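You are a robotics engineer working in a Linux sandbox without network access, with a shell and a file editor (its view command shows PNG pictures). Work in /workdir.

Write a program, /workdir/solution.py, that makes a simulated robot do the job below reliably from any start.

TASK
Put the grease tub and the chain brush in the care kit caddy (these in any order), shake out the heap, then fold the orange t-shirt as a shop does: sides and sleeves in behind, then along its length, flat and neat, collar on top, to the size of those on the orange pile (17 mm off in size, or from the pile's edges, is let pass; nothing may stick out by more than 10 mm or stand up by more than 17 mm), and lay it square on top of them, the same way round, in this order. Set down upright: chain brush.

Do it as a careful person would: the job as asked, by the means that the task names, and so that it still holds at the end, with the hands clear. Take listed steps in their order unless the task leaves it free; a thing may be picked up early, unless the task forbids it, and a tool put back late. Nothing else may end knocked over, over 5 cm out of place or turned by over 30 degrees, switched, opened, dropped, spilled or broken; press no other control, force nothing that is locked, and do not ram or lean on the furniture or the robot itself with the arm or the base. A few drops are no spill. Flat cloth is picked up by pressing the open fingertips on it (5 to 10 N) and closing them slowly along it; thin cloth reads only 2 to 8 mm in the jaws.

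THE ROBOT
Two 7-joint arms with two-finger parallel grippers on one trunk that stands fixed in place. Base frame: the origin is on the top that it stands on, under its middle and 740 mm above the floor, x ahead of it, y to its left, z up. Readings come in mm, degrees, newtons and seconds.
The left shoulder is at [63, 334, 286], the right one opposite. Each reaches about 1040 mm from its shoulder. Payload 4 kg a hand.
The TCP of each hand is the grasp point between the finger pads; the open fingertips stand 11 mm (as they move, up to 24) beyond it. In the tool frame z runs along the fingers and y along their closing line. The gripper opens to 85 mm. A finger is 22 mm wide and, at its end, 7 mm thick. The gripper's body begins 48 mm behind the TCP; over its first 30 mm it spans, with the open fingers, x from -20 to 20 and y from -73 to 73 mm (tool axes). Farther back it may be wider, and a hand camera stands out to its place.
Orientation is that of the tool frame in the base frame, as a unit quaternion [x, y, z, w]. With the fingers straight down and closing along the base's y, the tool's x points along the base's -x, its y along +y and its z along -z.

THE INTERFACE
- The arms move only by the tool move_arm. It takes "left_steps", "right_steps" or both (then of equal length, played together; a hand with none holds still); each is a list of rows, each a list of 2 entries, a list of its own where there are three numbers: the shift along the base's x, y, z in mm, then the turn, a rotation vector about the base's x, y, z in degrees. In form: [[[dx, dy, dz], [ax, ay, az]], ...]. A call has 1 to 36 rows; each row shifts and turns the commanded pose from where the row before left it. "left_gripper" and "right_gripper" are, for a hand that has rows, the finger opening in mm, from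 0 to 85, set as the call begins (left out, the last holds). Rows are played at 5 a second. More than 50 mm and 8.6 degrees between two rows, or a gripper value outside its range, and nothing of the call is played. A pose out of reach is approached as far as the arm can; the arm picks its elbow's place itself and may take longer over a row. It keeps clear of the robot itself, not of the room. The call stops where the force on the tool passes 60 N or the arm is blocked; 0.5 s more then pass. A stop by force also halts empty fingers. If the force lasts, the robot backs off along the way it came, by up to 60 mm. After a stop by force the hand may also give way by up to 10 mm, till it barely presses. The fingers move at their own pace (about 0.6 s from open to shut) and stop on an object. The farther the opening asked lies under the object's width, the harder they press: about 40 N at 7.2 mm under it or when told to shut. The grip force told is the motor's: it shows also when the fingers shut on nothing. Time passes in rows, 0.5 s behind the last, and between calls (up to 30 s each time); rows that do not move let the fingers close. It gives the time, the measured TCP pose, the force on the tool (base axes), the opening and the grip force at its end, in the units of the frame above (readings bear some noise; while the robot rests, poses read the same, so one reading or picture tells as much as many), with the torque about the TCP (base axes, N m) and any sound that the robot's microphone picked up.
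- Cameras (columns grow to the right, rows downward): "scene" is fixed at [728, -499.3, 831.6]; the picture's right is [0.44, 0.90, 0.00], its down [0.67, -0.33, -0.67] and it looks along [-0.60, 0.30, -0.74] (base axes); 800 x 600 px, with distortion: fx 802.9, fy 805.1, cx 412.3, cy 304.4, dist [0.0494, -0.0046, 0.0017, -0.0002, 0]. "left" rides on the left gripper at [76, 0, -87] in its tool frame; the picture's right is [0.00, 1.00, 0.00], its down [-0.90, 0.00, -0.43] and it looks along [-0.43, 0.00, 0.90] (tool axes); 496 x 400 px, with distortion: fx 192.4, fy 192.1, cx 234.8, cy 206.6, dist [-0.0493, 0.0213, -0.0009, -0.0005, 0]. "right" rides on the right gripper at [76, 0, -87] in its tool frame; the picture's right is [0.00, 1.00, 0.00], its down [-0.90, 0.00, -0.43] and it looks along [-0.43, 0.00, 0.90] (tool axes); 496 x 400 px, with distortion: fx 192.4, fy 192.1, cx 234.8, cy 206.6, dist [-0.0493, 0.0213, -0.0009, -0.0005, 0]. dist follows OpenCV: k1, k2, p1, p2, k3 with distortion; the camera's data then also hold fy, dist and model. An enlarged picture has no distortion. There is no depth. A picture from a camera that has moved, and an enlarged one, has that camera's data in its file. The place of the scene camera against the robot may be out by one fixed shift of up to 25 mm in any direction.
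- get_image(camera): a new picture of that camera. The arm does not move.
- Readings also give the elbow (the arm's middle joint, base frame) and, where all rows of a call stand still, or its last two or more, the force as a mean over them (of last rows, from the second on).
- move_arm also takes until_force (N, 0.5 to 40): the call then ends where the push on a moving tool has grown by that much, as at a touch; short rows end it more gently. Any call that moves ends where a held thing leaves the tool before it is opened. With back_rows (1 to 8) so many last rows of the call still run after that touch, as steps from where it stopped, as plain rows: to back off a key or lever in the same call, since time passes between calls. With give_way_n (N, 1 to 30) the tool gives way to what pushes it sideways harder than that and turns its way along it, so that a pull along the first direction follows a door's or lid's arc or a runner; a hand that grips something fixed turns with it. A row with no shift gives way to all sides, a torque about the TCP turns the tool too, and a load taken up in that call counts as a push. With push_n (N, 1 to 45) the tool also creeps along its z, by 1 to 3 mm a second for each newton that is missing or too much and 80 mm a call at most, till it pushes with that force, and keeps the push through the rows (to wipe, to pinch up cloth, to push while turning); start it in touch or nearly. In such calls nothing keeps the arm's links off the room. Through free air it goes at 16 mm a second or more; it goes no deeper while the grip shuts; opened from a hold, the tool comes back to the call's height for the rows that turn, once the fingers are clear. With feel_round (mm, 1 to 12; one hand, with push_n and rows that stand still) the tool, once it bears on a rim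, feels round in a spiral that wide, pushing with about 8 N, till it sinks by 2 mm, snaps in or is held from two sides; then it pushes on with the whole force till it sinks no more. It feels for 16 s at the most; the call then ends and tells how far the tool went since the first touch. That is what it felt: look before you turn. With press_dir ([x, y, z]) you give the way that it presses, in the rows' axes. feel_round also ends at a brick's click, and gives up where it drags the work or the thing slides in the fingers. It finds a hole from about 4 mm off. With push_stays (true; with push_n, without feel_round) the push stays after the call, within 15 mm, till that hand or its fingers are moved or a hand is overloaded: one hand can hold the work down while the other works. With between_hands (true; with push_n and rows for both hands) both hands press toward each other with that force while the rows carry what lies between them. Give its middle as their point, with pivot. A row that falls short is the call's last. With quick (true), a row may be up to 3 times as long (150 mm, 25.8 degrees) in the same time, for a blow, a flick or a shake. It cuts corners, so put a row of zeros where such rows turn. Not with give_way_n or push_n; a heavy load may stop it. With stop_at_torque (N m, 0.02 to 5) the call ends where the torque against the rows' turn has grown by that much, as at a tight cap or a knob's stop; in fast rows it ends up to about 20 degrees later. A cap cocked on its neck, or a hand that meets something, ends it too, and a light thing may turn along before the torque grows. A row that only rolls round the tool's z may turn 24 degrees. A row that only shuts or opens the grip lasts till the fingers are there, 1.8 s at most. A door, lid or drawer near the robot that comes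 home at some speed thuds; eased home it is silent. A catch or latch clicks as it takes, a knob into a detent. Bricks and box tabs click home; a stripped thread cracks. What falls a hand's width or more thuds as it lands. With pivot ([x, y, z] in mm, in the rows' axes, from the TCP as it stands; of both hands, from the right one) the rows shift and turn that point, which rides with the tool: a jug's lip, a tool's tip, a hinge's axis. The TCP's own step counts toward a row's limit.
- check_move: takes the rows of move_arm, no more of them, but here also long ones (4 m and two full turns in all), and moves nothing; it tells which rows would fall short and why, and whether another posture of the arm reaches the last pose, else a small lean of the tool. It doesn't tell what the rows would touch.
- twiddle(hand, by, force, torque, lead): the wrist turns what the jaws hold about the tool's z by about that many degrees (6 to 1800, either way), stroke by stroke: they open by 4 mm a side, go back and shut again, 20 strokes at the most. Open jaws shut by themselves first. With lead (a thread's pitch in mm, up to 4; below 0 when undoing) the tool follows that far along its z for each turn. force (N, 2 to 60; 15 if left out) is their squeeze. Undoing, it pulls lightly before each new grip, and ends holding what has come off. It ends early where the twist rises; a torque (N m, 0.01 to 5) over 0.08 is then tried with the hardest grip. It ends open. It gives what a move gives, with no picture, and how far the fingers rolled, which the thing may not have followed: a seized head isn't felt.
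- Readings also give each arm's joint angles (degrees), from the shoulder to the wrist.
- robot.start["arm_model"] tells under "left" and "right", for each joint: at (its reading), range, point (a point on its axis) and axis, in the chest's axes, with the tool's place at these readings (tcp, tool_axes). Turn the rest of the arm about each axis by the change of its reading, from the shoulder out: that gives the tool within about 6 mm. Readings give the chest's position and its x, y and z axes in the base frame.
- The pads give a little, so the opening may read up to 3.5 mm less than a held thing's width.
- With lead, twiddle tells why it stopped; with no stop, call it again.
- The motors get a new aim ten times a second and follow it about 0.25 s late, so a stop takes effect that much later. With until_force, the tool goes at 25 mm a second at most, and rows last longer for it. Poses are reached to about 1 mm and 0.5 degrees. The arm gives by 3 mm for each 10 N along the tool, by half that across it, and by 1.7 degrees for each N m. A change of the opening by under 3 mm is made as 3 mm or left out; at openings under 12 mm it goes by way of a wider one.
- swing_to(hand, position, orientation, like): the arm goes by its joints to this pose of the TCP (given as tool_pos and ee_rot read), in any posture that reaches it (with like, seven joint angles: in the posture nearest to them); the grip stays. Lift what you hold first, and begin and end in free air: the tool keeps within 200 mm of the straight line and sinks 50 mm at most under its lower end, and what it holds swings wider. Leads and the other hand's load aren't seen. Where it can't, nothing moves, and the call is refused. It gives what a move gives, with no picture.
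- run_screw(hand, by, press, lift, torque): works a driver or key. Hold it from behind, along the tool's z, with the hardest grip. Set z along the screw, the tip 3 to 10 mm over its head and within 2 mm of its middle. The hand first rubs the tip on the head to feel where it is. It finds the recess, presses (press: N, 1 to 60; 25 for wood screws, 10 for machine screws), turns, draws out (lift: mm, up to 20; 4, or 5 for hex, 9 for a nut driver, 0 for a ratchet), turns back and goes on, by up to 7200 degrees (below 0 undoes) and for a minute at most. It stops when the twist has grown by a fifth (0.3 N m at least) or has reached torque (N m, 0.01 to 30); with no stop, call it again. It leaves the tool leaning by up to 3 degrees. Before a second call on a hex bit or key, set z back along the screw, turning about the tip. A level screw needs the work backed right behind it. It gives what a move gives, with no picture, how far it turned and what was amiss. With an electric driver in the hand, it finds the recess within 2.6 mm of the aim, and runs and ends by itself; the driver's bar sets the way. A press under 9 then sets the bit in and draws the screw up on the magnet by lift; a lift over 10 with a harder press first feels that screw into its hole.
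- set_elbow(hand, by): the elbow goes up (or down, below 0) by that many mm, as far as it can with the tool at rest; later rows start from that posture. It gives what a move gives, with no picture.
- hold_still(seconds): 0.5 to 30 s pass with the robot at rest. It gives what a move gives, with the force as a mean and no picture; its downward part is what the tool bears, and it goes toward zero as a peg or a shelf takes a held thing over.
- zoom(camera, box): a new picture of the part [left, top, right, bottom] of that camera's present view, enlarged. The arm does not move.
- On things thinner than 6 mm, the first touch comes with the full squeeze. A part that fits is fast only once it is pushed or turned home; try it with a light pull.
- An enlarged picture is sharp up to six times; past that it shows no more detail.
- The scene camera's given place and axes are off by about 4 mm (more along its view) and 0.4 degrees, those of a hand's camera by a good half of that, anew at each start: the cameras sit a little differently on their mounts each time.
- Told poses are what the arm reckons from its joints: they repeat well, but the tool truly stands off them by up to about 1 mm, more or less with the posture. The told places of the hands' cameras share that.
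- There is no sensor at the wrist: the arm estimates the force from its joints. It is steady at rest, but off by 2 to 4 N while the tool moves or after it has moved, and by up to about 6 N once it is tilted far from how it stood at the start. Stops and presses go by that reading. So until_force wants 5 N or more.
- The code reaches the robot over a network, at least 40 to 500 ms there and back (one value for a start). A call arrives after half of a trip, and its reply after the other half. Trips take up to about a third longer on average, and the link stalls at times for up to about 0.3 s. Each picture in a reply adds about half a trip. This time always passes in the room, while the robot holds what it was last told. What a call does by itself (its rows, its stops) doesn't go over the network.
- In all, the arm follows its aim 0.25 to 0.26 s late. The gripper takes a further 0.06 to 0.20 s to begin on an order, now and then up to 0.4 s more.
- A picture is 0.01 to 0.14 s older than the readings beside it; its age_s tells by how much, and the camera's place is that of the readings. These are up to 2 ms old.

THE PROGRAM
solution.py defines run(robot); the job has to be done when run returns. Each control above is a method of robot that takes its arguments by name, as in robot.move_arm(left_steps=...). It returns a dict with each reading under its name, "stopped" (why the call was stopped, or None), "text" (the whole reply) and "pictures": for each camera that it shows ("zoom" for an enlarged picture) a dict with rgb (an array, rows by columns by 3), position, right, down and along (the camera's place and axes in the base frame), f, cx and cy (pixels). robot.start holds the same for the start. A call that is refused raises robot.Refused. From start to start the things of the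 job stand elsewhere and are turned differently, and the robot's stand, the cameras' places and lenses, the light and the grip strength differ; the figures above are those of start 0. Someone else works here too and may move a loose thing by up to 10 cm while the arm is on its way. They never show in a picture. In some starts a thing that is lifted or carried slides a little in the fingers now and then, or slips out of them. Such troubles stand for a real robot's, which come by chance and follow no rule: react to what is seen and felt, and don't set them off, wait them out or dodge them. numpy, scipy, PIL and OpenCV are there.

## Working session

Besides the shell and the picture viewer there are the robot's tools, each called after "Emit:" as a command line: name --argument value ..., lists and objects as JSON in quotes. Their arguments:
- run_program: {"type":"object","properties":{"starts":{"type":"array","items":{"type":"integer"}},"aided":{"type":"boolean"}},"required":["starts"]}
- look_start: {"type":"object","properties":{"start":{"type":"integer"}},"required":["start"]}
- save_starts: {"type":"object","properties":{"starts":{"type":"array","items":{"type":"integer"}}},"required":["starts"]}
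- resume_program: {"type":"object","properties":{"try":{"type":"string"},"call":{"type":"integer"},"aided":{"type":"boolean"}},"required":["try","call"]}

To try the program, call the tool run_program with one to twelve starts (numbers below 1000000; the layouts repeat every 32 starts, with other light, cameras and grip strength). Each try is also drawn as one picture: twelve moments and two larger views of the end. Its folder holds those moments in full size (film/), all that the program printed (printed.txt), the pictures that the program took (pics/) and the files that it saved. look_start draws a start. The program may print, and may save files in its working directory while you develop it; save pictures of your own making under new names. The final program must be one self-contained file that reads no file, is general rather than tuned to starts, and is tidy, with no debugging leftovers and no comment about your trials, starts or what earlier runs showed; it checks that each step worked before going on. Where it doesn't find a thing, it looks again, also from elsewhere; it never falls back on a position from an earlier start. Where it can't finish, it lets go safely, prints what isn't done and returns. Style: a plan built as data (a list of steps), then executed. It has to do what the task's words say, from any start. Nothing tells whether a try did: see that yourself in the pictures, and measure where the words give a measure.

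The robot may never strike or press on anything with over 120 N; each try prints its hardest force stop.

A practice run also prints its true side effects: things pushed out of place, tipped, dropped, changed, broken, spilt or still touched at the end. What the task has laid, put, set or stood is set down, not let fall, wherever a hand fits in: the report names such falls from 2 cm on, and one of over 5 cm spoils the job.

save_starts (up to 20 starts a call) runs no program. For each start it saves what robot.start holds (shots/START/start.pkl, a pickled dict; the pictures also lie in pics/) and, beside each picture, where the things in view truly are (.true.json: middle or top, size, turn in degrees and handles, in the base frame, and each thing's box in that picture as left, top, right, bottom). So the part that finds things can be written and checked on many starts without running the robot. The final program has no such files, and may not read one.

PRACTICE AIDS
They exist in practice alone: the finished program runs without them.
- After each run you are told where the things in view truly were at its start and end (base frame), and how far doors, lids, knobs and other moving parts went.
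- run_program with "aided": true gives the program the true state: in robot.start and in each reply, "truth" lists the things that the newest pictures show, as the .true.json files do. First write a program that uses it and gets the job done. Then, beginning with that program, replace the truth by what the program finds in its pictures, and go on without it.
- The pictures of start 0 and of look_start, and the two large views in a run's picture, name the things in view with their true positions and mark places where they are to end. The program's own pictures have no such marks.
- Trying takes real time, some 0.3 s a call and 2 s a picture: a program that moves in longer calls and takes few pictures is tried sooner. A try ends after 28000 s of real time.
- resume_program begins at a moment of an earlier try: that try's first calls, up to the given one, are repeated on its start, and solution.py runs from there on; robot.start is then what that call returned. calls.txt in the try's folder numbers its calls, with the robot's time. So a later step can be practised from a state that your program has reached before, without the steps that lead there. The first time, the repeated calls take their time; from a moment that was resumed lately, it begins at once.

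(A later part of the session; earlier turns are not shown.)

```bash
cd /workdir && cat src/d_handling.py src/h_fold.py src/i_pile.py src/y_plan.py src/z_dev.py ex12.py
```

```text
# ---------------------------------------------------------------------------------------------
# Looking at cloth and taking hold of it
# ---------------------------------------------------------------------------------------------
CAMERA_OUT, CAMERA_UP = 76.0, 111.0


def nearest_yaw(hand, xy, direction, near, turns=(0, 180)):
    """The yaw along a line that lies nearest to another one and within the wrist's range."""
    outward = heading(np.asarray(xy[:2]) - FOOT[hand])
    return min((in_range(hand, xy, direction + turn) for turn in turns),
               key=lambda yaw: abs(yaw - near) + 1000 * (abs(yaw - outward) > 155))


def viewpoint(centre, height, yaw):
    """The stop at which a hand's camera stands over a place."""
    return [*(np.asarray(centre, float) + (0.08 * height - CAMERA_OUT) * toward(yaw)), height - CAMERA_UP, yaw]


def close_view(arms, camera, low, high, z):
    """An enlarged picture of a part of the bench."""
    corners = [[u, v, z] for u in (low[0], high[0]) for v in (low[1], high[1])]
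    return arms.look(camera, arms.look(camera).box_round(corners))


def close_look(arms, camera, low, high, z=2.0):
    return close_view(arms, camera, low, high, z).plan(low, high, z)


def reach_down(arms, spots, opening, level=0.0):
    """Sets open fingertips on the cloth. A spot is [u, v, yaw]."""
    paths = arms.plan({hand: [[u, v, level + 55, yaw], [u, v, level, yaw]] for hand, (u, v, yaw) in spots.items()},
                      opening, level=True)
    for hand, path in paths.items():
        last = moved(path[-1], up=11 * abs(np.sin(np.radians(path[-1][4:] @ toward(path[-1][3])))) - 0.5)
        paths[hand] = [*path[:-2], moved(last, up=50), moved(last, up=12), last]
    arms.go(paths, grip=opening, step=[STEP] * (len(paths[hand]) - 1) + [7])


def pinch(arms, spots, opening=40, level=0.0):
    """Pinches the cloth and tells whether each hand has it."""
    reach_down(arms, spots, opening, level)
    arms.grip(list(spots), 0)
    return all(holds_cloth(arms, hand) for hand in spots)


def take_edges(arms, spots, inward, opening=32, level=0.0):
    """Pinches the cloth's edge; a hand that has missed it tries again, farther in."""
    for depth in (0, 6, 13):
        missing = {hand: (*(spot[:2] + depth * inward[hand]), spot[2]) for hand, spot in spots.items()}
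        if depth:
            missing = {hand: spot for hand, spot in missing.items() if not holds_cloth(arms, hand)}
        if pinch(arms, missing, opening, level):
            return
    raise Trouble("the cloth's edge could not be pinched")


def holds_cloth(arms, hand):
    return 1.0 < arms.gap(hand) < 20


def check_hold(arms, hands):
    if not all(holds_cloth(arms, hand) for hand in hands):
        raise Trouble("the cloth has slipped from the fingers")


def shake(arms, across, times=2):
    """Both hands flick the hanging cloth to and fro."""
    swings = [(-50, 0), (50, -50)] * times + [(0, 0), (0, 0)]
    arms.go({hand: [moved(arms.aim[hand], out * across, up) for out, up in swings] for hand in HANDS}, step=149, quick=True)


def span(arms):
    return norm(arms.aim["right"][:3] - arms.aim["left"][:3])


def draw_taut(arms, most):
    """Moves the hands apart until the cloth between them is straight. Tells whether it is."""
    apart = unit(arms.aim["right"][:2] - arms.aim["left"][:2])
    ways = {"left": -apart, "right": apart}
    by = (most - span(arms)) / 2
    taut = arms.go({hand: moved(arms.aim[hand], by * way) for hand, way in ways.items()}, step=4, until_force=7)
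    if taut:
        arms.go({hand: moved(arms.aim[hand], -2.5 * way) for hand, way in ways.items()})
    return taut


def pair(centre, angle, width, z, yaws):
    """Stops for both hands, side by side: angle is the direction from the left one to the right one."""
    return {hand: [*(np.asarray(centre) + side * width / 2 * toward(angle)), z, yaw]
            for hand, side, yaw in zip(HANDS, (-1, 1), yaws)}


def in_turn(*pairs):
    return {hand: [stops[hand] for stops in pairs] for hand in HANDS}


# ---------------------------------------------------------------------------------------------
# Folding
# ---------------------------------------------------------------------------------------------
ARCH = np.array([[0.12, 0.45], [0.3, 0.85], [0.5, 1.0], [0.7, 0.8], [0.88, 0.3], [1.0, 0.0]])
SIDE_FOLD, LENGTH_FOLD = 97.0, -235.0


def cloth_points(job):
    """The places that the shirt covers, in its own frame."""
    plan, mask = job.sight
    return job.shirt.own(plan.grid[opened(mask, 3)])


def turn_over(arms, targets, heights):
    """Carries the pinched cloth over in an arch, to a stop for each hand."""
    stops = {}
    for hand, target in targets.items():
        start = arms.aim[hand][:4]
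        stops[hand] = [moved(start + (target - start) * share, up=heights[hand] * rise) for share, rise in ARCH]
    arms.travel(stops, step=30)
    check_hold(arms, targets)


def fold_side(job, side):
    """Folds one side with its sleeve in over the back."""
    arms, shirt = job.arms, job.shirt
    own = cloth_points(job) * [side, 1]
    hem = np.percentile(own[(own[:, 0] > 120) & (own[:, 0] < 145), 1], 0.3)
    edge = own[abs(own[:, 1] - hem - 22) < 10, 0].max()
    upper = own[own[:, 1] > -175]
    reach = upper @ [1, 0.15]
    cuff = upper[reach > reach.max() - 3].mean(0)
    grips = {"left": (edge - 6, hem + 18), "right": (cuff[0] - 7, cuff[1] - 4)}
    log("grips", side, np.round(list(grips.values())).tolist()) #DEV
    spots = {hand: (*shirt.place(side * x, y), shirt.angle) for hand, (x, y) in grips.items()}
    arms.travel({hand: [u, v, 130, yaw] for hand, (u, v, yaw) in spots.items()})
    take_edges(arms, spots, {hand: -side * shirt.across for hand in HANDS})
    grips["left"] = (HALF_BODY + 1, hem + 18)
    if cuff[0] > 205:
        grips["right"] = (233, -112)
    turn_over(arms, {hand: np.array([*shirt.place(side * (2 * SIDE_FOLD - x), y), level, shirt.angle])
                     for (hand, (x, y)), level in zip(grips.items(), (9, 12))},
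              {"left": 45, "right": 0.7 * (grips["right"][0] - SIDE_FOLD)})
    arms.grip(HANDS, 30)
    survey(job)


def fold_length(job):
    """Folds the hem up to the shoulders."""
    arms, shirt = job.arms, job.shirt
    own = cloth_points(job)
    sides = np.percentile(own[own[:, 1] < -380, 0], [99.5, 0.5])
    grips = {hand: (x, own[abs(own[:, 0] - x) < 10, 1].min() + 4) for hand, x in zip(HANDS, sides + [-24, 24])}
    log("grips", np.round(list(grips.values())).tolist(), sides.round()) #DEV
    yaws = {"left": shirt.angle + 90, "right": shirt.angle + 270}
    spots = {hand: (*shirt.place(x, y), yaws[hand]) for hand, (x, y) in grips.items()}
    arms.travel({"left": [[60, 330, 250, -20], [*spots["left"][:2], 100, yaws["left"]]],
                 "right": [[250, 80, 250, 130], [*spots["right"][:2], 100, yaws["right"]]]})
    take_edges(arms, spots, {hand: shirt.along for hand in HANDS}, 36)
    middle = np.percentile(own[abs(own[:, 1] + 100) < 50, 0], [0.5, 99.5]).mean()
    turn_over(arms, {hand: np.array([*shirt.place(x - sides.mean() + middle, 2 * LENGTH_FOLD - y), 18, yaws[hand]])
                     for hand, (x, y) in grips.items()}, {hand: 140 for hand in HANDS})
    arms.grip(HANDS, 30)
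    arms.travel({"left": [moved(arms.aim["left"][:4], up=90), [*shirt.place(100, -200), 250, 0]],
                 "right": [moved(arms.aim["right"][:4], up=130), [380, 0, 260, 120]]})
    survey(job, -120, 400, 15)


# ---------------------------------------------------------------------------------------------
# Onto the pile
# ---------------------------------------------------------------------------------------------
PILE_AREA = ((-560.0, BENCH_EDGE), (-60.0, 220.0))
PILE_TOP = 62.0


def pass_post(arms, direction, yaw):
    """Swings the left arm between its own foot and the post, to the given side of them."""
    arms.swing("left", np.array([*(FOOT["left"] + 235 * toward(direction)), 385, direction + yaw, 0, 0]))


def go_round(arms, first, last, yaw):
    arms.travel({"left": [*(FOOT["left"] + 235 * toward(first)), 385, first + yaw]})
    pass_post(arms, last, yaw)


def find_pile(job):
    arms = job.arms
    go_round(arms, -20, -100, -20)
    arms.travel({"left": viewpoint((-270, -30), 480, -120)})
    plan = arms.look("left").plan(*PILE_AREA, PILE_TOP - 10, 2)
    centre = plan.grid[cloth_mask(plan)].mean(0)
    arms.travel({"left": viewpoint(centre, 420, -120)})
    plan = close_look(arms, "left", centre - 190, centre + 190, PILE_TOP - 10)
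    mask = cloth_mask(plan)
    centre = plan.grid[mask].mean(0)
    fits = [fit_outline(plan, mask, FOLDED, Frame(centre + 113 * toward(angle), angle)) for angle in (60, 90, 120)]
    job.pile, misfit = min(fits, key=lambda fit: np.abs(fit[1]).mean())
    log("pile", job.pile.origin.round(), round(job.pile.angle, 1), np.abs(misfit).mean().round(1)) #DEV
    go_round(arms, -100, -20, -20)


def lay_on_pile(job):
    arms, shirt, pile = job.arms, job.shirt, job.pile
    own = cloth_points(job)
    middle = own[:, 0].mean()
    edge = np.percentile(own[abs(own[:, 0] - middle) < 15, 1], 0.3)
    log("package", middle.round(), edge.round(), np.percentile(own[:, 0], [0.5, 99.5]).round(), np.percentile(own[:, 1], 99.9).round()) #DEV
    spot, yaw = shirt.place(middle, edge + 15), shirt.angle - 90
    arms.travel({"left": [*spot, 120, yaw], "right": [470, 60, 200, -20]})
    take_edges(arms, {"left": (*spot, yaw)}, {"left": shirt.along}, 50, 1)
    arms.travel({"left": [[*shirt.place(middle, edge + y), z, yaw] for y, z in ((35, 70), (95, 170), (125, 250), (95, 310))]}, step=30)
    go_round(arms, -20, -90, -95)
    yaw = pile.angle - 270
    variant = dev_variant(arms.robot, 3); log("variant", variant) #DEV
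    over = (5, 35, 35)[variant]
    arms.travel({"left": [*pile.place(0, over), 320, yaw]}, step=25)
    arms.grip(["left"], 0, rows=4)
    way = ([(5, 275), (-5, 258), (-50, 225), (-105, 180), (-150, 130), (-182, 90), (-192, 72)],
           [(35, 270), (30, 235), (-20, 190), (-80, 130), (-130, 95), (-175, 82), (-198, 72)],
           [(35, 270), (25, 245), (-40, 215), (-100, 165), (-150, 120), (-190, 90), (-200, 72)])[variant]
    arms.travel({"left": [[*pile.place(0, y), z, yaw] for y, z in way]}, step=18)
    check_hold(arms, ["left"])
    arms.grip(["left"], 50)
    arms.travel({"left": moved(arms.aim["left"][:4], up=80)})


def stereo(arms, centre, z, yaw, hand="left"):
    views = []
    for side in (0, -1, 1):
        arms.travel({hand: viewpoint(centre + side * 70 * left_of(toward(yaw)), z + 330, yaw)})
        if not side:
            arms.untwist(hand)
        corners = [[*(centre + [a, b]), z] for a in (-150, 150) for b in (-150, 150)]
        views.append(arms.look(hand, arms.look(hand).box_round(corners)))
    return views


def look_at_pile(job):
    stereo(job.arms, job.pile.place(0, -115), 80, -120)


# ---------------------------------------------------------------------------------------------
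# The plan
# ---------------------------------------------------------------------------------------------
PLAN = [
    ("make room", make_room, ()),
    ("find the care kit", look_over_kit, ()),
    ("put the grease tub in the caddy", stow, (TUB,)),
    ("put the chain brush in the caddy", stow, (BRUSH,)),
    ("open the heap", open_heap, ()),
    ("shake the shirt by its sleeves", shake_by_sleeves, ()),
    ("shake the shirt by its hem", shake_by_hem, ()),
    ("lay the shirt face down", lay_face_down, ()),
    ("fold the first side in", fold_side, (-1,)),
    ("fold the second side in", fold_side, (1,)),
    ("fold the shirt along its length", fold_length, ()),
    ("find the pile", find_pile, ()),
    ("lay the shirt on the pile", lay_on_pile, ()),
    ("look at the pile", look_at_pile, ()),
]


class Job:
    """What is known about the bench."""

    def __init__(self, robot):
        self.arms = Arms(robot)
        self.caddy, self.bottles, self.places = None, [], {}
        self.shirt, self.sight, self.pile = None, None, None


def run(robot):
    job = Job(robot)
    for name, action, arguments in PLAN:
        for attempt in range(3):
            log("==", name, "call", DEV.get("calls", 0), "pic", DEV["n"]) #DEV
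            dev_save(job, name) #DEV
            try:
                action(job, *arguments)
                break
            except Trouble as trouble:
                print("TROUBLE", name, trouble)
                log("TROUBLE", trouble) #DEV
                if action is not stow:
                    return
                job.arms.grip(["right"], arguments[0]["size"][0] + 20)
                job.arms.go({"right": backed_off(job.arms.aim["right"], 80)})
                look_over_kit(job)


import pickle, time, builtins
def log(*a):
    with open("log.txt", "a") as f: builtins.print(*a, file=f)
DEV = {"n": 0, "t": time.time(), "truth": None}
def dev_shirt(reply):
    for t in reply.get("truth") or []:
        if t["name"] == "orange t-shirt":
            DEV["truth"] = t
            return t
def dev_corners():
    t = DEV["truth"]
    return np.array([BENCH.T @ c for c in t["own_corners"] + [t["neck"]]])
def trace_move(arms, chains, first, reply, before, options):
    for line in reply["text"].split("\n"):
        if not line.startswith(("left_", "right_", "time_s", "chest", "left joints", "right joints", "stopped in row 1 (", "stops so")):
            log("   >", line[:200])
    n = len(next(iter(chains.values()))[first:first + 37])
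    full = {h: chains[h][first:first + 37] if h in chains else np.tile(arms.aim[h], (n, 1)) for h in HANDS}
    sw = {h: np.linspace(arms.chain[h].swivel(before[h]), arms.chain[h].swivel(arms.joints(h)), n) for h in HANDS}
    DEV["calls"] = DEV.get("calls", 0) + 1
    for h in chains:
        c = full[h]
        cl = clearances(h, c, arms.gap(h), sw[h], arms.things, arm_balls(other(h), full[other(h)], arms.gap(other(h)), sw[other(h)])[0])
        tight = {k: (int(v.min()), int(v.argmin())) for k, v in cl.items() if v.min() < 10}
        q = arms.measured(h)
        log("#%d %s %2d r%3.0f t%.1f" % (DEV["calls"], h[0], len(c) - 1, time.time() - DEV["t"], reply["time_s"]), np.round(q).astype(int).tolist(),
              "e%.1f" % norm(q[:3] - arms.aim[h][:3]), "F", np.round(arms.force(h)).astype(int).tolist(), "gap", arms.gap(h),
              options or "", "sw%d" % np.degrees(sw[h][-1]), "q", " ".join("%d" % j for j in arms.joints(h)), ("TIGHT %s" % tight) if tight else "")
    DEV["t"] = time.time()
def trace_picture(arms, camera, box, reply):
    DEV["n"] += 1
    DEV["calls"] = DEV.get("calls", 0) + 1
    t = dev_shirt(reply)
    log("#%d pic" % DEV["calls"], DEV["n"], camera, "zoom" if box is not None else "", *([np.round(dev_corners()).astype(int).tolist(), "open", t["lies_open"], "top", t["top_z"]] if t else []))
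    p = dict(reply["pictures"][camera if box is None else "zoom"])
    p["rgb"] = cv2.imencode(".png", p["rgb"])[1]
    pickle.dump({"pic": p, "truth": reply.get("truth"), "aim": arms.aim, "camera": camera}, open("p%03d.pkl" % DEV["n"], "wb"))
    DEV["t"] = time.time()
def dev_draw(name, plan, mask=None, points=(), lines=()):
    im = np.ascontiguousarray(plan.rgb[:, :, ::-1])
    if mask is not None:
        cv2.drawContours(im, cv2.findContours(mask.astype(np.uint8), cv2.RETR_LIST, cv2.CHAIN_APPROX_NONE)[0], -1, (255, 255, 0), 1)
    px = lambda p: np.round((np.asarray(p)[..., :2] - plan.low) / plan.scale).astype(np.int32)
    for l in lines:
        cv2.polylines(im, [px(l)], True, (255, 0, 0), 1)
    for p in points:
        cv2.circle(im, tuple(px(p).tolist()), 4, (0, 255, 0), -1)
    cv2.imwrite("d%03d_%s.jpg" % (DEV["n"], name), im[::-1])

def dev_thing(robot, name, key="centre"):
    for t in robot.start.get("truth") or []:
        if t["name"] == name and key in t:
            return BENCH.T @ t[key]
def dev_variant(robot, n):
    return int(abs(robot.start["left_tool_pos"][0] + robot.start["right_tool_pos"][1]) * 10) % n

def dev_save(job, name):
    fr = lambda f: None if f is None else (f.origin.round(1).tolist(), round(float(f.angle), 2))
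    state = {"name": name, "call": DEV.get("calls", 0), "time": job.arms.reading["time_s"], "caddy": fr(job.caddy), "bottles": [(c.round().tolist(), h) for c, h in job.bottles],
             "places": {k: fr(f) for k, f in job.places.items()}, "shirt": fr(job.shirt), "pile": fr(job.pile),
             "aim": {h: q.round(2).tolist() for h, q in job.arms.aim.items()}}
    with open("states.txt", "a") as f: builtins.print(repr(state), file=f)
def dev_job(robot):
    dev_resume(robot)
    job = Job(robot)
    st = min(DEV_STATES, key=lambda s: sum(norm(np.array(s["aim"][h][:3]) - job.arms.aim[h][:3]) for h in HANDS) + abs(s.get("time", robot.start["time_s"]) - robot.start["time_s"]) * 100)
    fr = lambda f: None if f is None else Frame(*f)
    job.caddy, job.shirt, job.pile = fr(st["caddy"]), fr(st["shirt"]), fr(st["pile"])
    job.bottles = [(np.array(c), h) for c, h in st["bottles"]]
    job.places = {k: fr(f) for k, f in st["places"].items()}
    job.arms.things = kit_rods(job)
    DEV["calls"] = st["call"]; DEV["start"] = st["run"]
    log("resumed", st["run"], st["name"], st["call"], robot.start["time_s"])
    return job
def dev_resume(robot, arms=None):
    if "arm_model" not in robot.start:
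        robot.start["arm_model"] = DEV_MODEL
DEV_MODEL = {'left': {'at': [46.39, 37.13, 1.99, 43.58, -1.21, 99.3, 134.96], 'range': [[-175.0, 175.0], [-126.0, 126.0], [-175.0, 175.0], [2.0, 145.0], [-175.0, 175.0], [-117.0, 117.0], [-175.0, 175.0]], 'point': [[60.0, 330.0, -128.3], [63.9, 333.7, 0.0], [156.1, 246.2, 167.8], [239.2, 149.7, 335.4], [380.1, -0.3, 369.0], [453.9, -74.3, 386.1], [453.8, -74.5, 218.6]], 'axis': [[0.0, 0.0, -1.0], [0.7241, 0.6897, 0.0], [0.4163, -0.4371, 0.7973], [0.7046, 0.7093, 0.0209], [0.6977, -0.6978, 0.1618], [0.7071, 0.7071, 0.0001], [0.0001, 0.0, -1.0]], 'slides': [False, False, False, False, False, False, False], 'tcp': [453.8, -74.5, 76.6], 'tool_axes': [[-1.0, -0.0006, -0.0001], [-0.0006, 1.0, 0.0], [0.0001, 0.0, -1.0]]}, 'right': {'at': [-13.77, 17.53, 31.51, 77.56, -9.08, 87.4, -135.48], 'range': [[-175.0, 175.0], [-126.0, 126.0], [-175.0, 175.0], [2.0, 145.0], [-175.0, 175.0], [-117.0, 117.0], [-175.0, 175.0]], 'point': [[60.0, -330.0, -128.3], [58.7, -335.2, 0.0], [118.7, -356.5, 200.6], [184.7, -367.0, 400.3], [337.6, -508.4, 389.8], [413.2, -582.5, 385.0], [413.3, -582.3, 217.6]], 'axis': [[0.0, 0.0, 1.0], [0.238, 0.9713, 0.0], [-0.2925, 0.0717, -0.9536], [0.6869, 0.7095, -0.1574], [-0.7126, 0.7001, 0.0453], [0.7008, 0.7134, 0.0003], [-0.0002, -0.0002, 1.0]], 'slides': [False, False, False, False, False, False, False], 'tcp': [413.4, -582.3, 75.5], 'tool_axes': [[-1.0, -0.0005, -0.0002], [-0.0005, 1.0, 0.0002], [0.0002, 0.0002, -1.0]]}}


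def shots(arms):
    q = (arms.aim["left"] + arms.aim["right"]) / 2
    arms.look("scene", arms.look("scene").box_round([[q[0] + a, q[1] + b, z] for a in (-130, 130) for b in (-130, 130) for z in (max(q[2] - 260, 0), q[2])]))


def run(robot):
    job = dev_job(robot); arms, shirt = job.arms, job.shirt
    plan, mask = survey(job, -90, 400, 10)
    spots, inward = {}, {}
    for hand, side in zip(HANDS, (1, -1)):
        out = toward(shirt.angle + side * 40)
        tip = cloth_tip(plan, mask, out)[0]
        points = plan.grid[opened(mask, 3)]; reach = points @ out
        tip = points[reach > reach.max() - 4].mean(0)
        spots[hand] = (*(tip - 14 * out), in_range(hand, tip, shirt.angle + side * 130)); inward[hand] = -out
    dev_draw("corners", plan, mask, [s[:2] for s in spots.values()])
    log(spots)
    arms.travel({hand: [u, v, 130, yaw] for hand, (u, v, yaw) in spots.items()})
    take_edges(arms, spots, inward, 50, 1)
    shots(arms)
    start = {hand: arms.aim[hand][:4].copy() for hand in HANDS}
    way = lambda *yz: {hand: [moved(start[hand], y * shirt.along, z) for y, z in yz] for hand in HANDS}
    arms.travel(way((-15, 60), (-70, 150)), step=30)
    shots(arms)
    arms.travel(way((-140, 220), (-170, 290)), step=30)
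    arms.grip(HANDS, 0, rows=4)
    shots(arms)
    arms.travel(way((-100, 290), (-100, 215), (-110, 190), (-155, 155)), step=20)
    shots(arms)
    arms.travel(way((-210, 110), (-255, 62), (-283, 28), (-293, 8)), step=20)
    shots(arms)
    arms.grip(HANDS, 40)
    survey(job, -230, 400, 12)
    arms.look("scene", arms.look("scene").box_round([[*shirt.place(a, b), z] for a in (-130, 130) for b in (-350, -80) for z in (0, 50)]))
```

```bash
cd /workdir && cat src/c_vision.py src/e_shirt.py src/g_spread.py
```

```text
# ---------------------------------------------------------------------------------------------
# Pictures
# ---------------------------------------------------------------------------------------------
class View:
    """A picture with its camera, in the bench frame."""

    def __init__(self, picture):
        self.rgb = np.ascontiguousarray(picture["rgb"])
        self.eye = BENCH.T @ picture["position"]
        self.axes = np.array([picture["right"], picture["down"], picture["along"]]) @ BENCH
        self.matrix = np.array([[picture["f"], 0, picture["cx"]],
                                [0, picture.get("fy", picture["f"]), picture["cy"]], [0, 0, 1.0]])
        self.dist = np.zeros(5) if picture.get("dist") is None else np.array(picture["dist"], float)

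    def project(self, points):
        local = (np.asarray(points, float) - self.eye) @ self.axes.T
        depth = np.maximum(local[..., 2], 1e-3)
        x, y = np.clip(local[..., 0] / depth, -3, 3), np.clip(local[..., 1] / depth, -3, 3)
        k1, k2, p1, p2, k3 = self.dist
        r2 = x * x + y * y
        gain = 1 + np.minimum(r2, 3) * (k1 + np.minimum(r2, 3) * (k2 + np.minimum(r2, 3) * k3))
        x, y = (x * gain + 2 * p1 * x * y + p2 * (r2 + 2 * x * x),
                y * gain + p1 * (r2 + 2 * y * y) + 2 * p2 * x * y)
        return np.stack([x, y], -1) * np.diag(self.matrix)[:2] + self.matrix[:2, 2]

    def rays(self, pixels):
        flat = cv2.undistortPoints(np.asarray(pixels, float).reshape(-1, 1, 2), self.matrix, self.dist)[:, 0]
        return np.column_stack([flat, np.ones(len(flat))]) @ self.axes

    def on_level(self, pixels, z):
        rays = self.rays(pixels)
        return (self.eye + rays * ((z - self.eye[2]) / np.minimum(rays[:, 2:], -1e-3)))[:, :2]

    def box_round(self, points, border=6):
        pixels = self.project(points)
        size = self.rgb.shape[1::-1]
        return [*np.clip(pixels.min(0) - border, 0, size), *np.clip(pixels.max(0) + border, 0, size)]

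    def plan(self, low, high, z, scale=1.0):
        return Plan(self, low, high, z, scale)


class Plan:
    """A picture laid onto the level z, seen from above: columns along u, rows along v."""

    def __init__(self, view, low, high, z, scale):
        self.low, self.scale, self.eye, self.z = np.array(low, float), scale, view.eye, z
        u, v = np.meshgrid(np.arange(low[0], high[0], scale), np.arange(low[1], high[1], scale))
        pixels = view.project(np.stack([u, v, np.full_like(u, z)], -1)).astype(np.float32)
        self.grid = np.stack([u, v], -1)
        self.rgb = cv2.remap(view.rgb, pixels[..., 0], pixels[..., 1], cv2.INTER_LINEAR)
        self.seen = np.all((pixels > 1) & (pixels < np.array(view.rgb.shape[1::-1]) - 2), -1)

    def place(self, pixels):
        return self.low + np.asarray(pixels, float) * self.scale

    def sample(self, image, points, order=1):
        index = (np.asarray(points) - self.low) / self.scale
        return ndimage.map_coordinates(image, [index[..., 1], index[..., 0]], order=order, mode="nearest")


def disc(radius):
    size = 2 * int(round(radius)) + 1
    return cv2.getStructuringElement(cv2.MORPH_ELLIPSE, (size, size))


def opened(mask, radius):
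    return cv2.morphologyEx(mask.astype(np.uint8), cv2.MORPH_OPEN, disc(radius)) > 0


def closed(mask, radius):
    return cv2.morphologyEx(mask.astype(np.uint8), cv2.MORPH_CLOSE, disc(radius)) > 0


def closed_grey(image, radius):
    return cv2.morphologyEx(image, cv2.MORPH_CLOSE, disc(radius))


def grown(mask, radius):
    return cv2.dilate(mask.astype(np.uint8), disc(radius)) > 0


def blobs(mask, least):
    """The connected parts of a mask with at least so many pixels, the largest first."""
    count, labels, stats, _ = cv2.connectedComponentsWithStats(mask.astype(np.uint8))
    order = 1 + np.argsort(-stats[1:, cv2.CC_STAT_AREA])
    return [labels == k for k in order if stats[k, cv2.CC_STAT_AREA] >= least]


def warm_hue(rgb):
    """Hue from red (0) to yellow (1), saturation and redness of each pixel."""
    r, g, b = cv2.split(cv2.GaussianBlur(rgb, (0, 0), 0.8).astype(np.float32))
    return (g - b) / np.maximum(r - b, 1), (r - b) / np.maximum(r, 1), r


def orange(rgb):
    hue, saturation, red = warm_hue(rgb)
    return (hue < 0.46) & (hue > 0.05) & (saturation > 0.5) & (red > 38)


def cloth_mask(plan):
    """The largest orange patch of a plan, its print included."""
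    parts = blobs(opened(orange(plan.rgb) & plan.seen, 1), 400 / plan.scale ** 2)
    if not parts:
        raise Trouble("the shirt is not in view")
    return ndimage.binary_fill_holes(closed(parts[0], 3 / plan.scale))


def cloth_tip(plan, mask, direction, sharp=0.0):
    """The corner that reaches farthest in a direction, and the way it points.
    sharp favours pointed corners over round folds."""
    mask = opened(mask, 1.5 / plan.scale)
    points = plan.grid[mask]
    score = points @ unit(direction)
    if sharp:
        score += sharp * plan.scale * ndimage.distance_transform_edt(~opened(mask, 22 / plan.scale))[mask]
    tip = points[score > score.max() - 2].mean(0)
    for _ in range(2):
        near = points[norm(points - tip) < 28]
        outward = unit(tip - near.mean(0))
        reach = near @ outward
        tip = near[reach > reach.max() - 1].mean(0)
    return tip, outward


def lowest_hanging(view, xy, top):
    """The height of the lower end of the cloth that hangs from the place xy."""
    rows, columns = np.nonzero(opened(orange(view.rgb), 1))
    if len(rows) < 50:
        raise Trouble("no shirt hangs from the hand")
    rays = view.rays(np.column_stack([columns, rows]))
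    reach = (rays[:, :2] @ (xy - view.eye[:2])) / np.sum(rays[:, :2] ** 2, 1)
    points = view.eye + rays * reach[:, None]
    near = (reach > 0) & (norm(points[:, :2] - xy) < 110) & (points[:, 2] < top)
    if near.sum() < 50:
        raise Trouble("no shirt hangs from the hand")
    return np.sort(points[near, 2])[5]


def relief(views, points, levels, window=7):
    """The height at each of a grid of places: the level at which the views agree best."""
    def grain(view, z):
        pixels = view.project(np.dstack([points, np.full(points.shape[:2], z)])).astype(np.float32)
        grey = np.log(cv2.remap(view.rgb, pixels[..., 0], pixels[..., 1], cv2.INTER_LINEAR).sum(2) + 30.0)
        detail = ndimage.gaussian_filter(grey, 0.8) - ndimage.gaussian_filter(grey, 3.5)
        return detail / np.sqrt(ndimage.gaussian_filter(detail ** 2, window / 2) + 1e-6)

    scores = []
    for z in levels:
        first, *others = [grain(view, z) for view in views]
        scores.append(ndimage.gaussian_filter(first * sum(others), window))
    scores = ndimage.gaussian_filter1d(scores, 1, axis=0)
    return ndimage.median_filter(np.asarray(levels)[np.argmax(scores, 0)], 7)


# ---------------------------------------------------------------------------------------------
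# The shirt's own frame: x across it, y from the hem to the collar, the origin at the collar's top
# ---------------------------------------------------------------------------------------------
HALF_BODY, BODY_LENGTH, NECK_HALF = 157.0, 440.0, 55.0


class Frame:
    """A place and a direction on the bench."""

    def __init__(self, origin, angle):
        self.origin, self.angle = np.array(origin, float), angle
        self.along = toward(angle)
        self.across = left_of(self.along)

    def place(self, x, y):
        return self.origin + np.multiply.outer(x, self.across) + np.multiply.outer(y, self.along)

    def own(self, points):
        return (np.asarray(points) - self.origin) @ np.column_stack([self.across, self.along])


def depth_map(plan, mask):
    """How far each place lies inside a patch (mm), below zero outside it."""
    inside, outside = ndimage.distance_transform_edt(mask), ndimage.distance_transform_edt(~mask)
    return ndimage.gaussian_filter(np.where(mask, inside - 0.5, 0.5 - outside), 1) * plan.scale


def fit_outline(plan, mask, outline, guess):
    """The frame in which the points of an outline lie best on the patch's edge, and how far off each is."""
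    depth = depth_map(plan, mask)

    def misfit(p):
        return plan.sample(depth, Frame(p[:2], p[2]).place(*outline.T))

    p = [*guess.origin, guess.angle]
    for scale in (15, 4):
        p = least_squares(misfit, p, loss="cauchy", f_scale=scale, x_scale=[1, 1, 0.3], diff_step=1e-3).x
    return Frame(p[:2], p[2]), misfit(p)


def both_sides(*lines):
    half = np.vstack([np.linspace(a, b, int(norm(np.subtract(b, a)) / 10) + 2) for a, b in lines])
    return np.vstack([half, half * [-1, 1]])


SPREAD = both_sides([(HALF_BODY, -395), (HALF_BODY, -215)], [(NECK_HALF + 15, -13), (130, -38)], [(0, -6), (30, -4)])
FOLDED = both_sides([(89, -190), (89, -35)], [(0, -217), (65, -216)], [(66, -13), (82, -22)], [(0, -13), (25, -11)])


# ---------------------------------------------------------------------------------------------
# From the heap to the flat shirt
# ---------------------------------------------------------------------------------------------
CLOTH_AREA = ((-90.0, -130.0), (520.0, WALL))
LAY_ANGLE, HEM_SPAN = -17.0, 292.0


def make_room(job):
    """Takes the left hand out of the right one's way."""
    job.arms.travel({"left": [[200, 300, 356, -90], [-50, 180, 306, -60]]}, grip=40)
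    job.arms.untwist("left")


def free_length(job):
    """How far along the wall the bench is clear of the care kit."""
    return min([centre[0] for centre, height in job.bottles if height > 50] + [job.caddy.origin[0] - CADDY_SIZE[0] / 2 - 20])


def find_heap(job):
    """A close look at the heap, from above."""
    arms = job.arms
    arms.things = kit_rods(job)
    arms.travel({"right": [330, 100, 376, 90]}, grip=40)
    arms.untwist("right")
    plan = arms.look("right").plan(*CLOTH_AREA, 20, 2)
    centre = plan.grid[cloth_mask(plan)].mean(0)
    arms.travel({"right": viewpoint(centre + [-20, 30], 360, 100)})
    plan = close_look(arms, "right", centre - 180, centre + 180)
    return plan, cloth_mask(plan)


def open_heap(job):
    """Lifts the heap by a sleeve and by a fold, and draws it out so that the other sleeve lies free."""
    arms = job.arms
    plan, mask = find_heap(job)
    centre = plan.grid[mask].mean(0)
    tip, tip_out = cloth_tip(plan, mask, toward(113), 3)
    fold, fold_out = cloth_tip(plan, mask, toward(heading(tip - centre) + 80))
    dev_draw("heap", plan, mask, [tip, fold]) #DEV
    tip, fold = tip - 11 * tip_out, fold - 15 * fold_out
    left_yaw = nearest_yaw("left", fold, heading(fold_out), 0)
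    right_yaw = nearest_yaw("right", tip, heading(tip_out), 90)
    arms.travel({"right": [centre[0] + 130, 250, 250, 100], "left": [*fold, 150, left_yaw]})
    take_edges(arms, {"left": (*fold, left_yaw)}, {"left": -fold_out}, 40)
    aside = fold + 10 * fold_out
    arms.travel({"left": [*aside, 12, left_yaw], "right": [*tip, 100, right_yaw]})
    take_edges(arms, {"right": (*tip, right_yaw)}, {"right": -tip_out}, 34)
    arms.travel({"left": [[*aside, 76, left_yaw], [max(centre[0] - 150, 20), 250, 236, 0], [60, 260, 476, 0], [60, 120, 476, 0]],
                 "right": [[*(tip + [10, -10]), 86, right_yaw], [centre[0] + 110, 290, 236, 45], [390, 260, 476, 0], [390, 120, 476, 0]]})
    arms.travel({"left": [[60, 150, 416, 0], [60, 380, 176, 0], [70, 385, 21, 0]],
                 "right": [[390, 150, 416, 0], [390, 380, 176, 0], [380, 380, 116, 0]]}, step=40)
    check_hold(arms, HANDS)
    arms.grip(["left"], 40)


def shake_by_sleeves(job):
    """Takes the other sleeve as well, shakes the shirt and lays it down with its hem to the wall."""
    arms = job.arms
    arms.travel({"left": [moved(arms.aim["left"][:4], (-5, -10), 105), viewpoint((140, 150), 330, -60)]})
    plan = close_look(arms, "left", (0, 20), (330, 330))
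    mask = cloth_mask(plan)
    tip, out = cloth_tip(plan, mask, (-0.2, -1), 1)
    dev_draw("apex", plan, mask, [tip, tip - 15 * out]) #DEV
    spot = tip - 14 * out
    yaw = nearest_yaw("left", spot, heading(out), 60)
    arms.travel({"left": [*spot, 150, yaw]})
    take_edges(arms, {"left": (*spot, yaw)}, {"left": -out}, 40)
    arms.travel({"left": [[*spot, 146, yaw], [-30, 290, 406, 0]], "right": [[400, 350, 226, 0], [440, 290, 406, 0]]})
    shake(arms, toward(90))
    way = [(355, 376), (350, 345), (290, 300), (180, 186)]
    arms.travel({"left": [[-30, v, z, 0] for v, z in way] + [[-10, 195, 15, 0]],
                 "right": [[440, v, z, 0] for v, z in way] + [[min(free_length(job), 410), 205, 15, 0]]}, step=40)
    check_hold(arms, HANDS)
    arms.grip(HANDS, 40)


def shake_by_hem(job):
    """Takes the hem's corners and shakes the shirt out."""
    arms = job.arms
    arms.travel({"left": [moved(arms.aim["left"][:4], up=120), viewpoint((200, 320), 380, -90)],
                 "right": [moved(arms.aim["right"][:4], up=140), [440, 150, 200, 100]]})
    plan = close_look(arms, "left", (-30, 200), (450, WALL))
    mask = cloth_mask(plan)
    corners = {hand: cloth_tip(plan, mask, (0.6 * side, 1), 1)[0] for hand, side in zip(HANDS, (-1, 1))}
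    dev_draw("hem", plan, mask, list(corners.values())) #DEV
    log("hem span", norm(corners["right"] - corners["left"])) #DEV
    along = unit(corners["right"] - corners["left"])
    spots = {hand: (*(corners[hand] + side * 12 * along - left_of(along)), heading(along) + turn)
             for hand, side, turn in (("left", 1, 0), ("right", -1, 180))}
    arms.travel({hand: [u, v, 130, yaw] for hand, (u, v, yaw) in spots.items()})
    arms.untwist("right")
    take_edges(arms, spots, {hand: -left_of(along) for hand in HANDS})
    middle, yaws = min(190, free_length(job) - 215), (0, 180)
    arms.travel(in_turn(pair((middle, 340), 0, HEM_SPAN - 7, 150, yaws), pair((middle, 300), 0, HEM_SPAN, 480, yaws)))
    shake(arms, toward(90))
    check_hold(arms, HANDS)


def lay_face_down(job):
    """Lays the hanging shirt along the bench, collar first."""
    arms = job.arms
    line = Frame((np.interp(free_length(job), [353, 403, 503], [-42, -15, 60]), 243), LAY_ANGLE)

    def hands(centre, z, turn=LAY_ANGLE - 90):
        return pair(centre, turn, HEM_SPAN, z, (turn, turn + 180))

    arms.travel(in_turn(hands((200, 230), 480, -20), hands((200, 230), 480, -40), hands((200, 220), 480, -60),
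                        hands((215, 210), 480, -80), hands((250, 190), 480, -95), hands(line.place(0, 350), 470)))
    arms.travel(in_turn(hands(line.place(0, 410), 450), hands(line.place(0, 410), 425)), step=15)
    arms.travel(in_turn(*[hands(line.place(x, y), z) for x, y, z in ((0, 300, 360), (15, 140, 225), (10, 30, 80), (0, -12, 6))]), step=45)
    check_hold(arms, HANDS)
    arms.grip(HANDS, 40)
    job.shirt = Frame(line.place(0, BODY_LENGTH - 25), LAY_ANGLE)
    plan, mask = survey(job)
    job.shirt, misfit = fit_outline(plan, mask, SPREAD, job.shirt)
    log("frame", job.shirt.origin.round(), round(job.shirt.angle, 1), "misfit", np.percentile(np.abs(misfit), [50, 80, 95]).round(1)) #DEV


def survey(job, y=-220, height=520, z=6.0):
    """Takes both hands away from the shirt and looks at it from above."""
    arms = job.arms
    arms.travel({"left": [moved(arms.aim["left"][:4], up=100), viewpoint(job.shirt.place(0, y) - [0, 25], height, -90)],
                 "right": [moved(arms.aim["right"][:4], up=130), [450, -40, 260, 20]]})
    for hand in HANDS:
        arms.untwist(hand, 25)
    plan = close_look(arms, "left", np.add(CLOTH_AREA[0], [-60, 0]), CLOTH_AREA[1], z)
    job.sight = plan, cloth_mask(plan)
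    return job.sight
```

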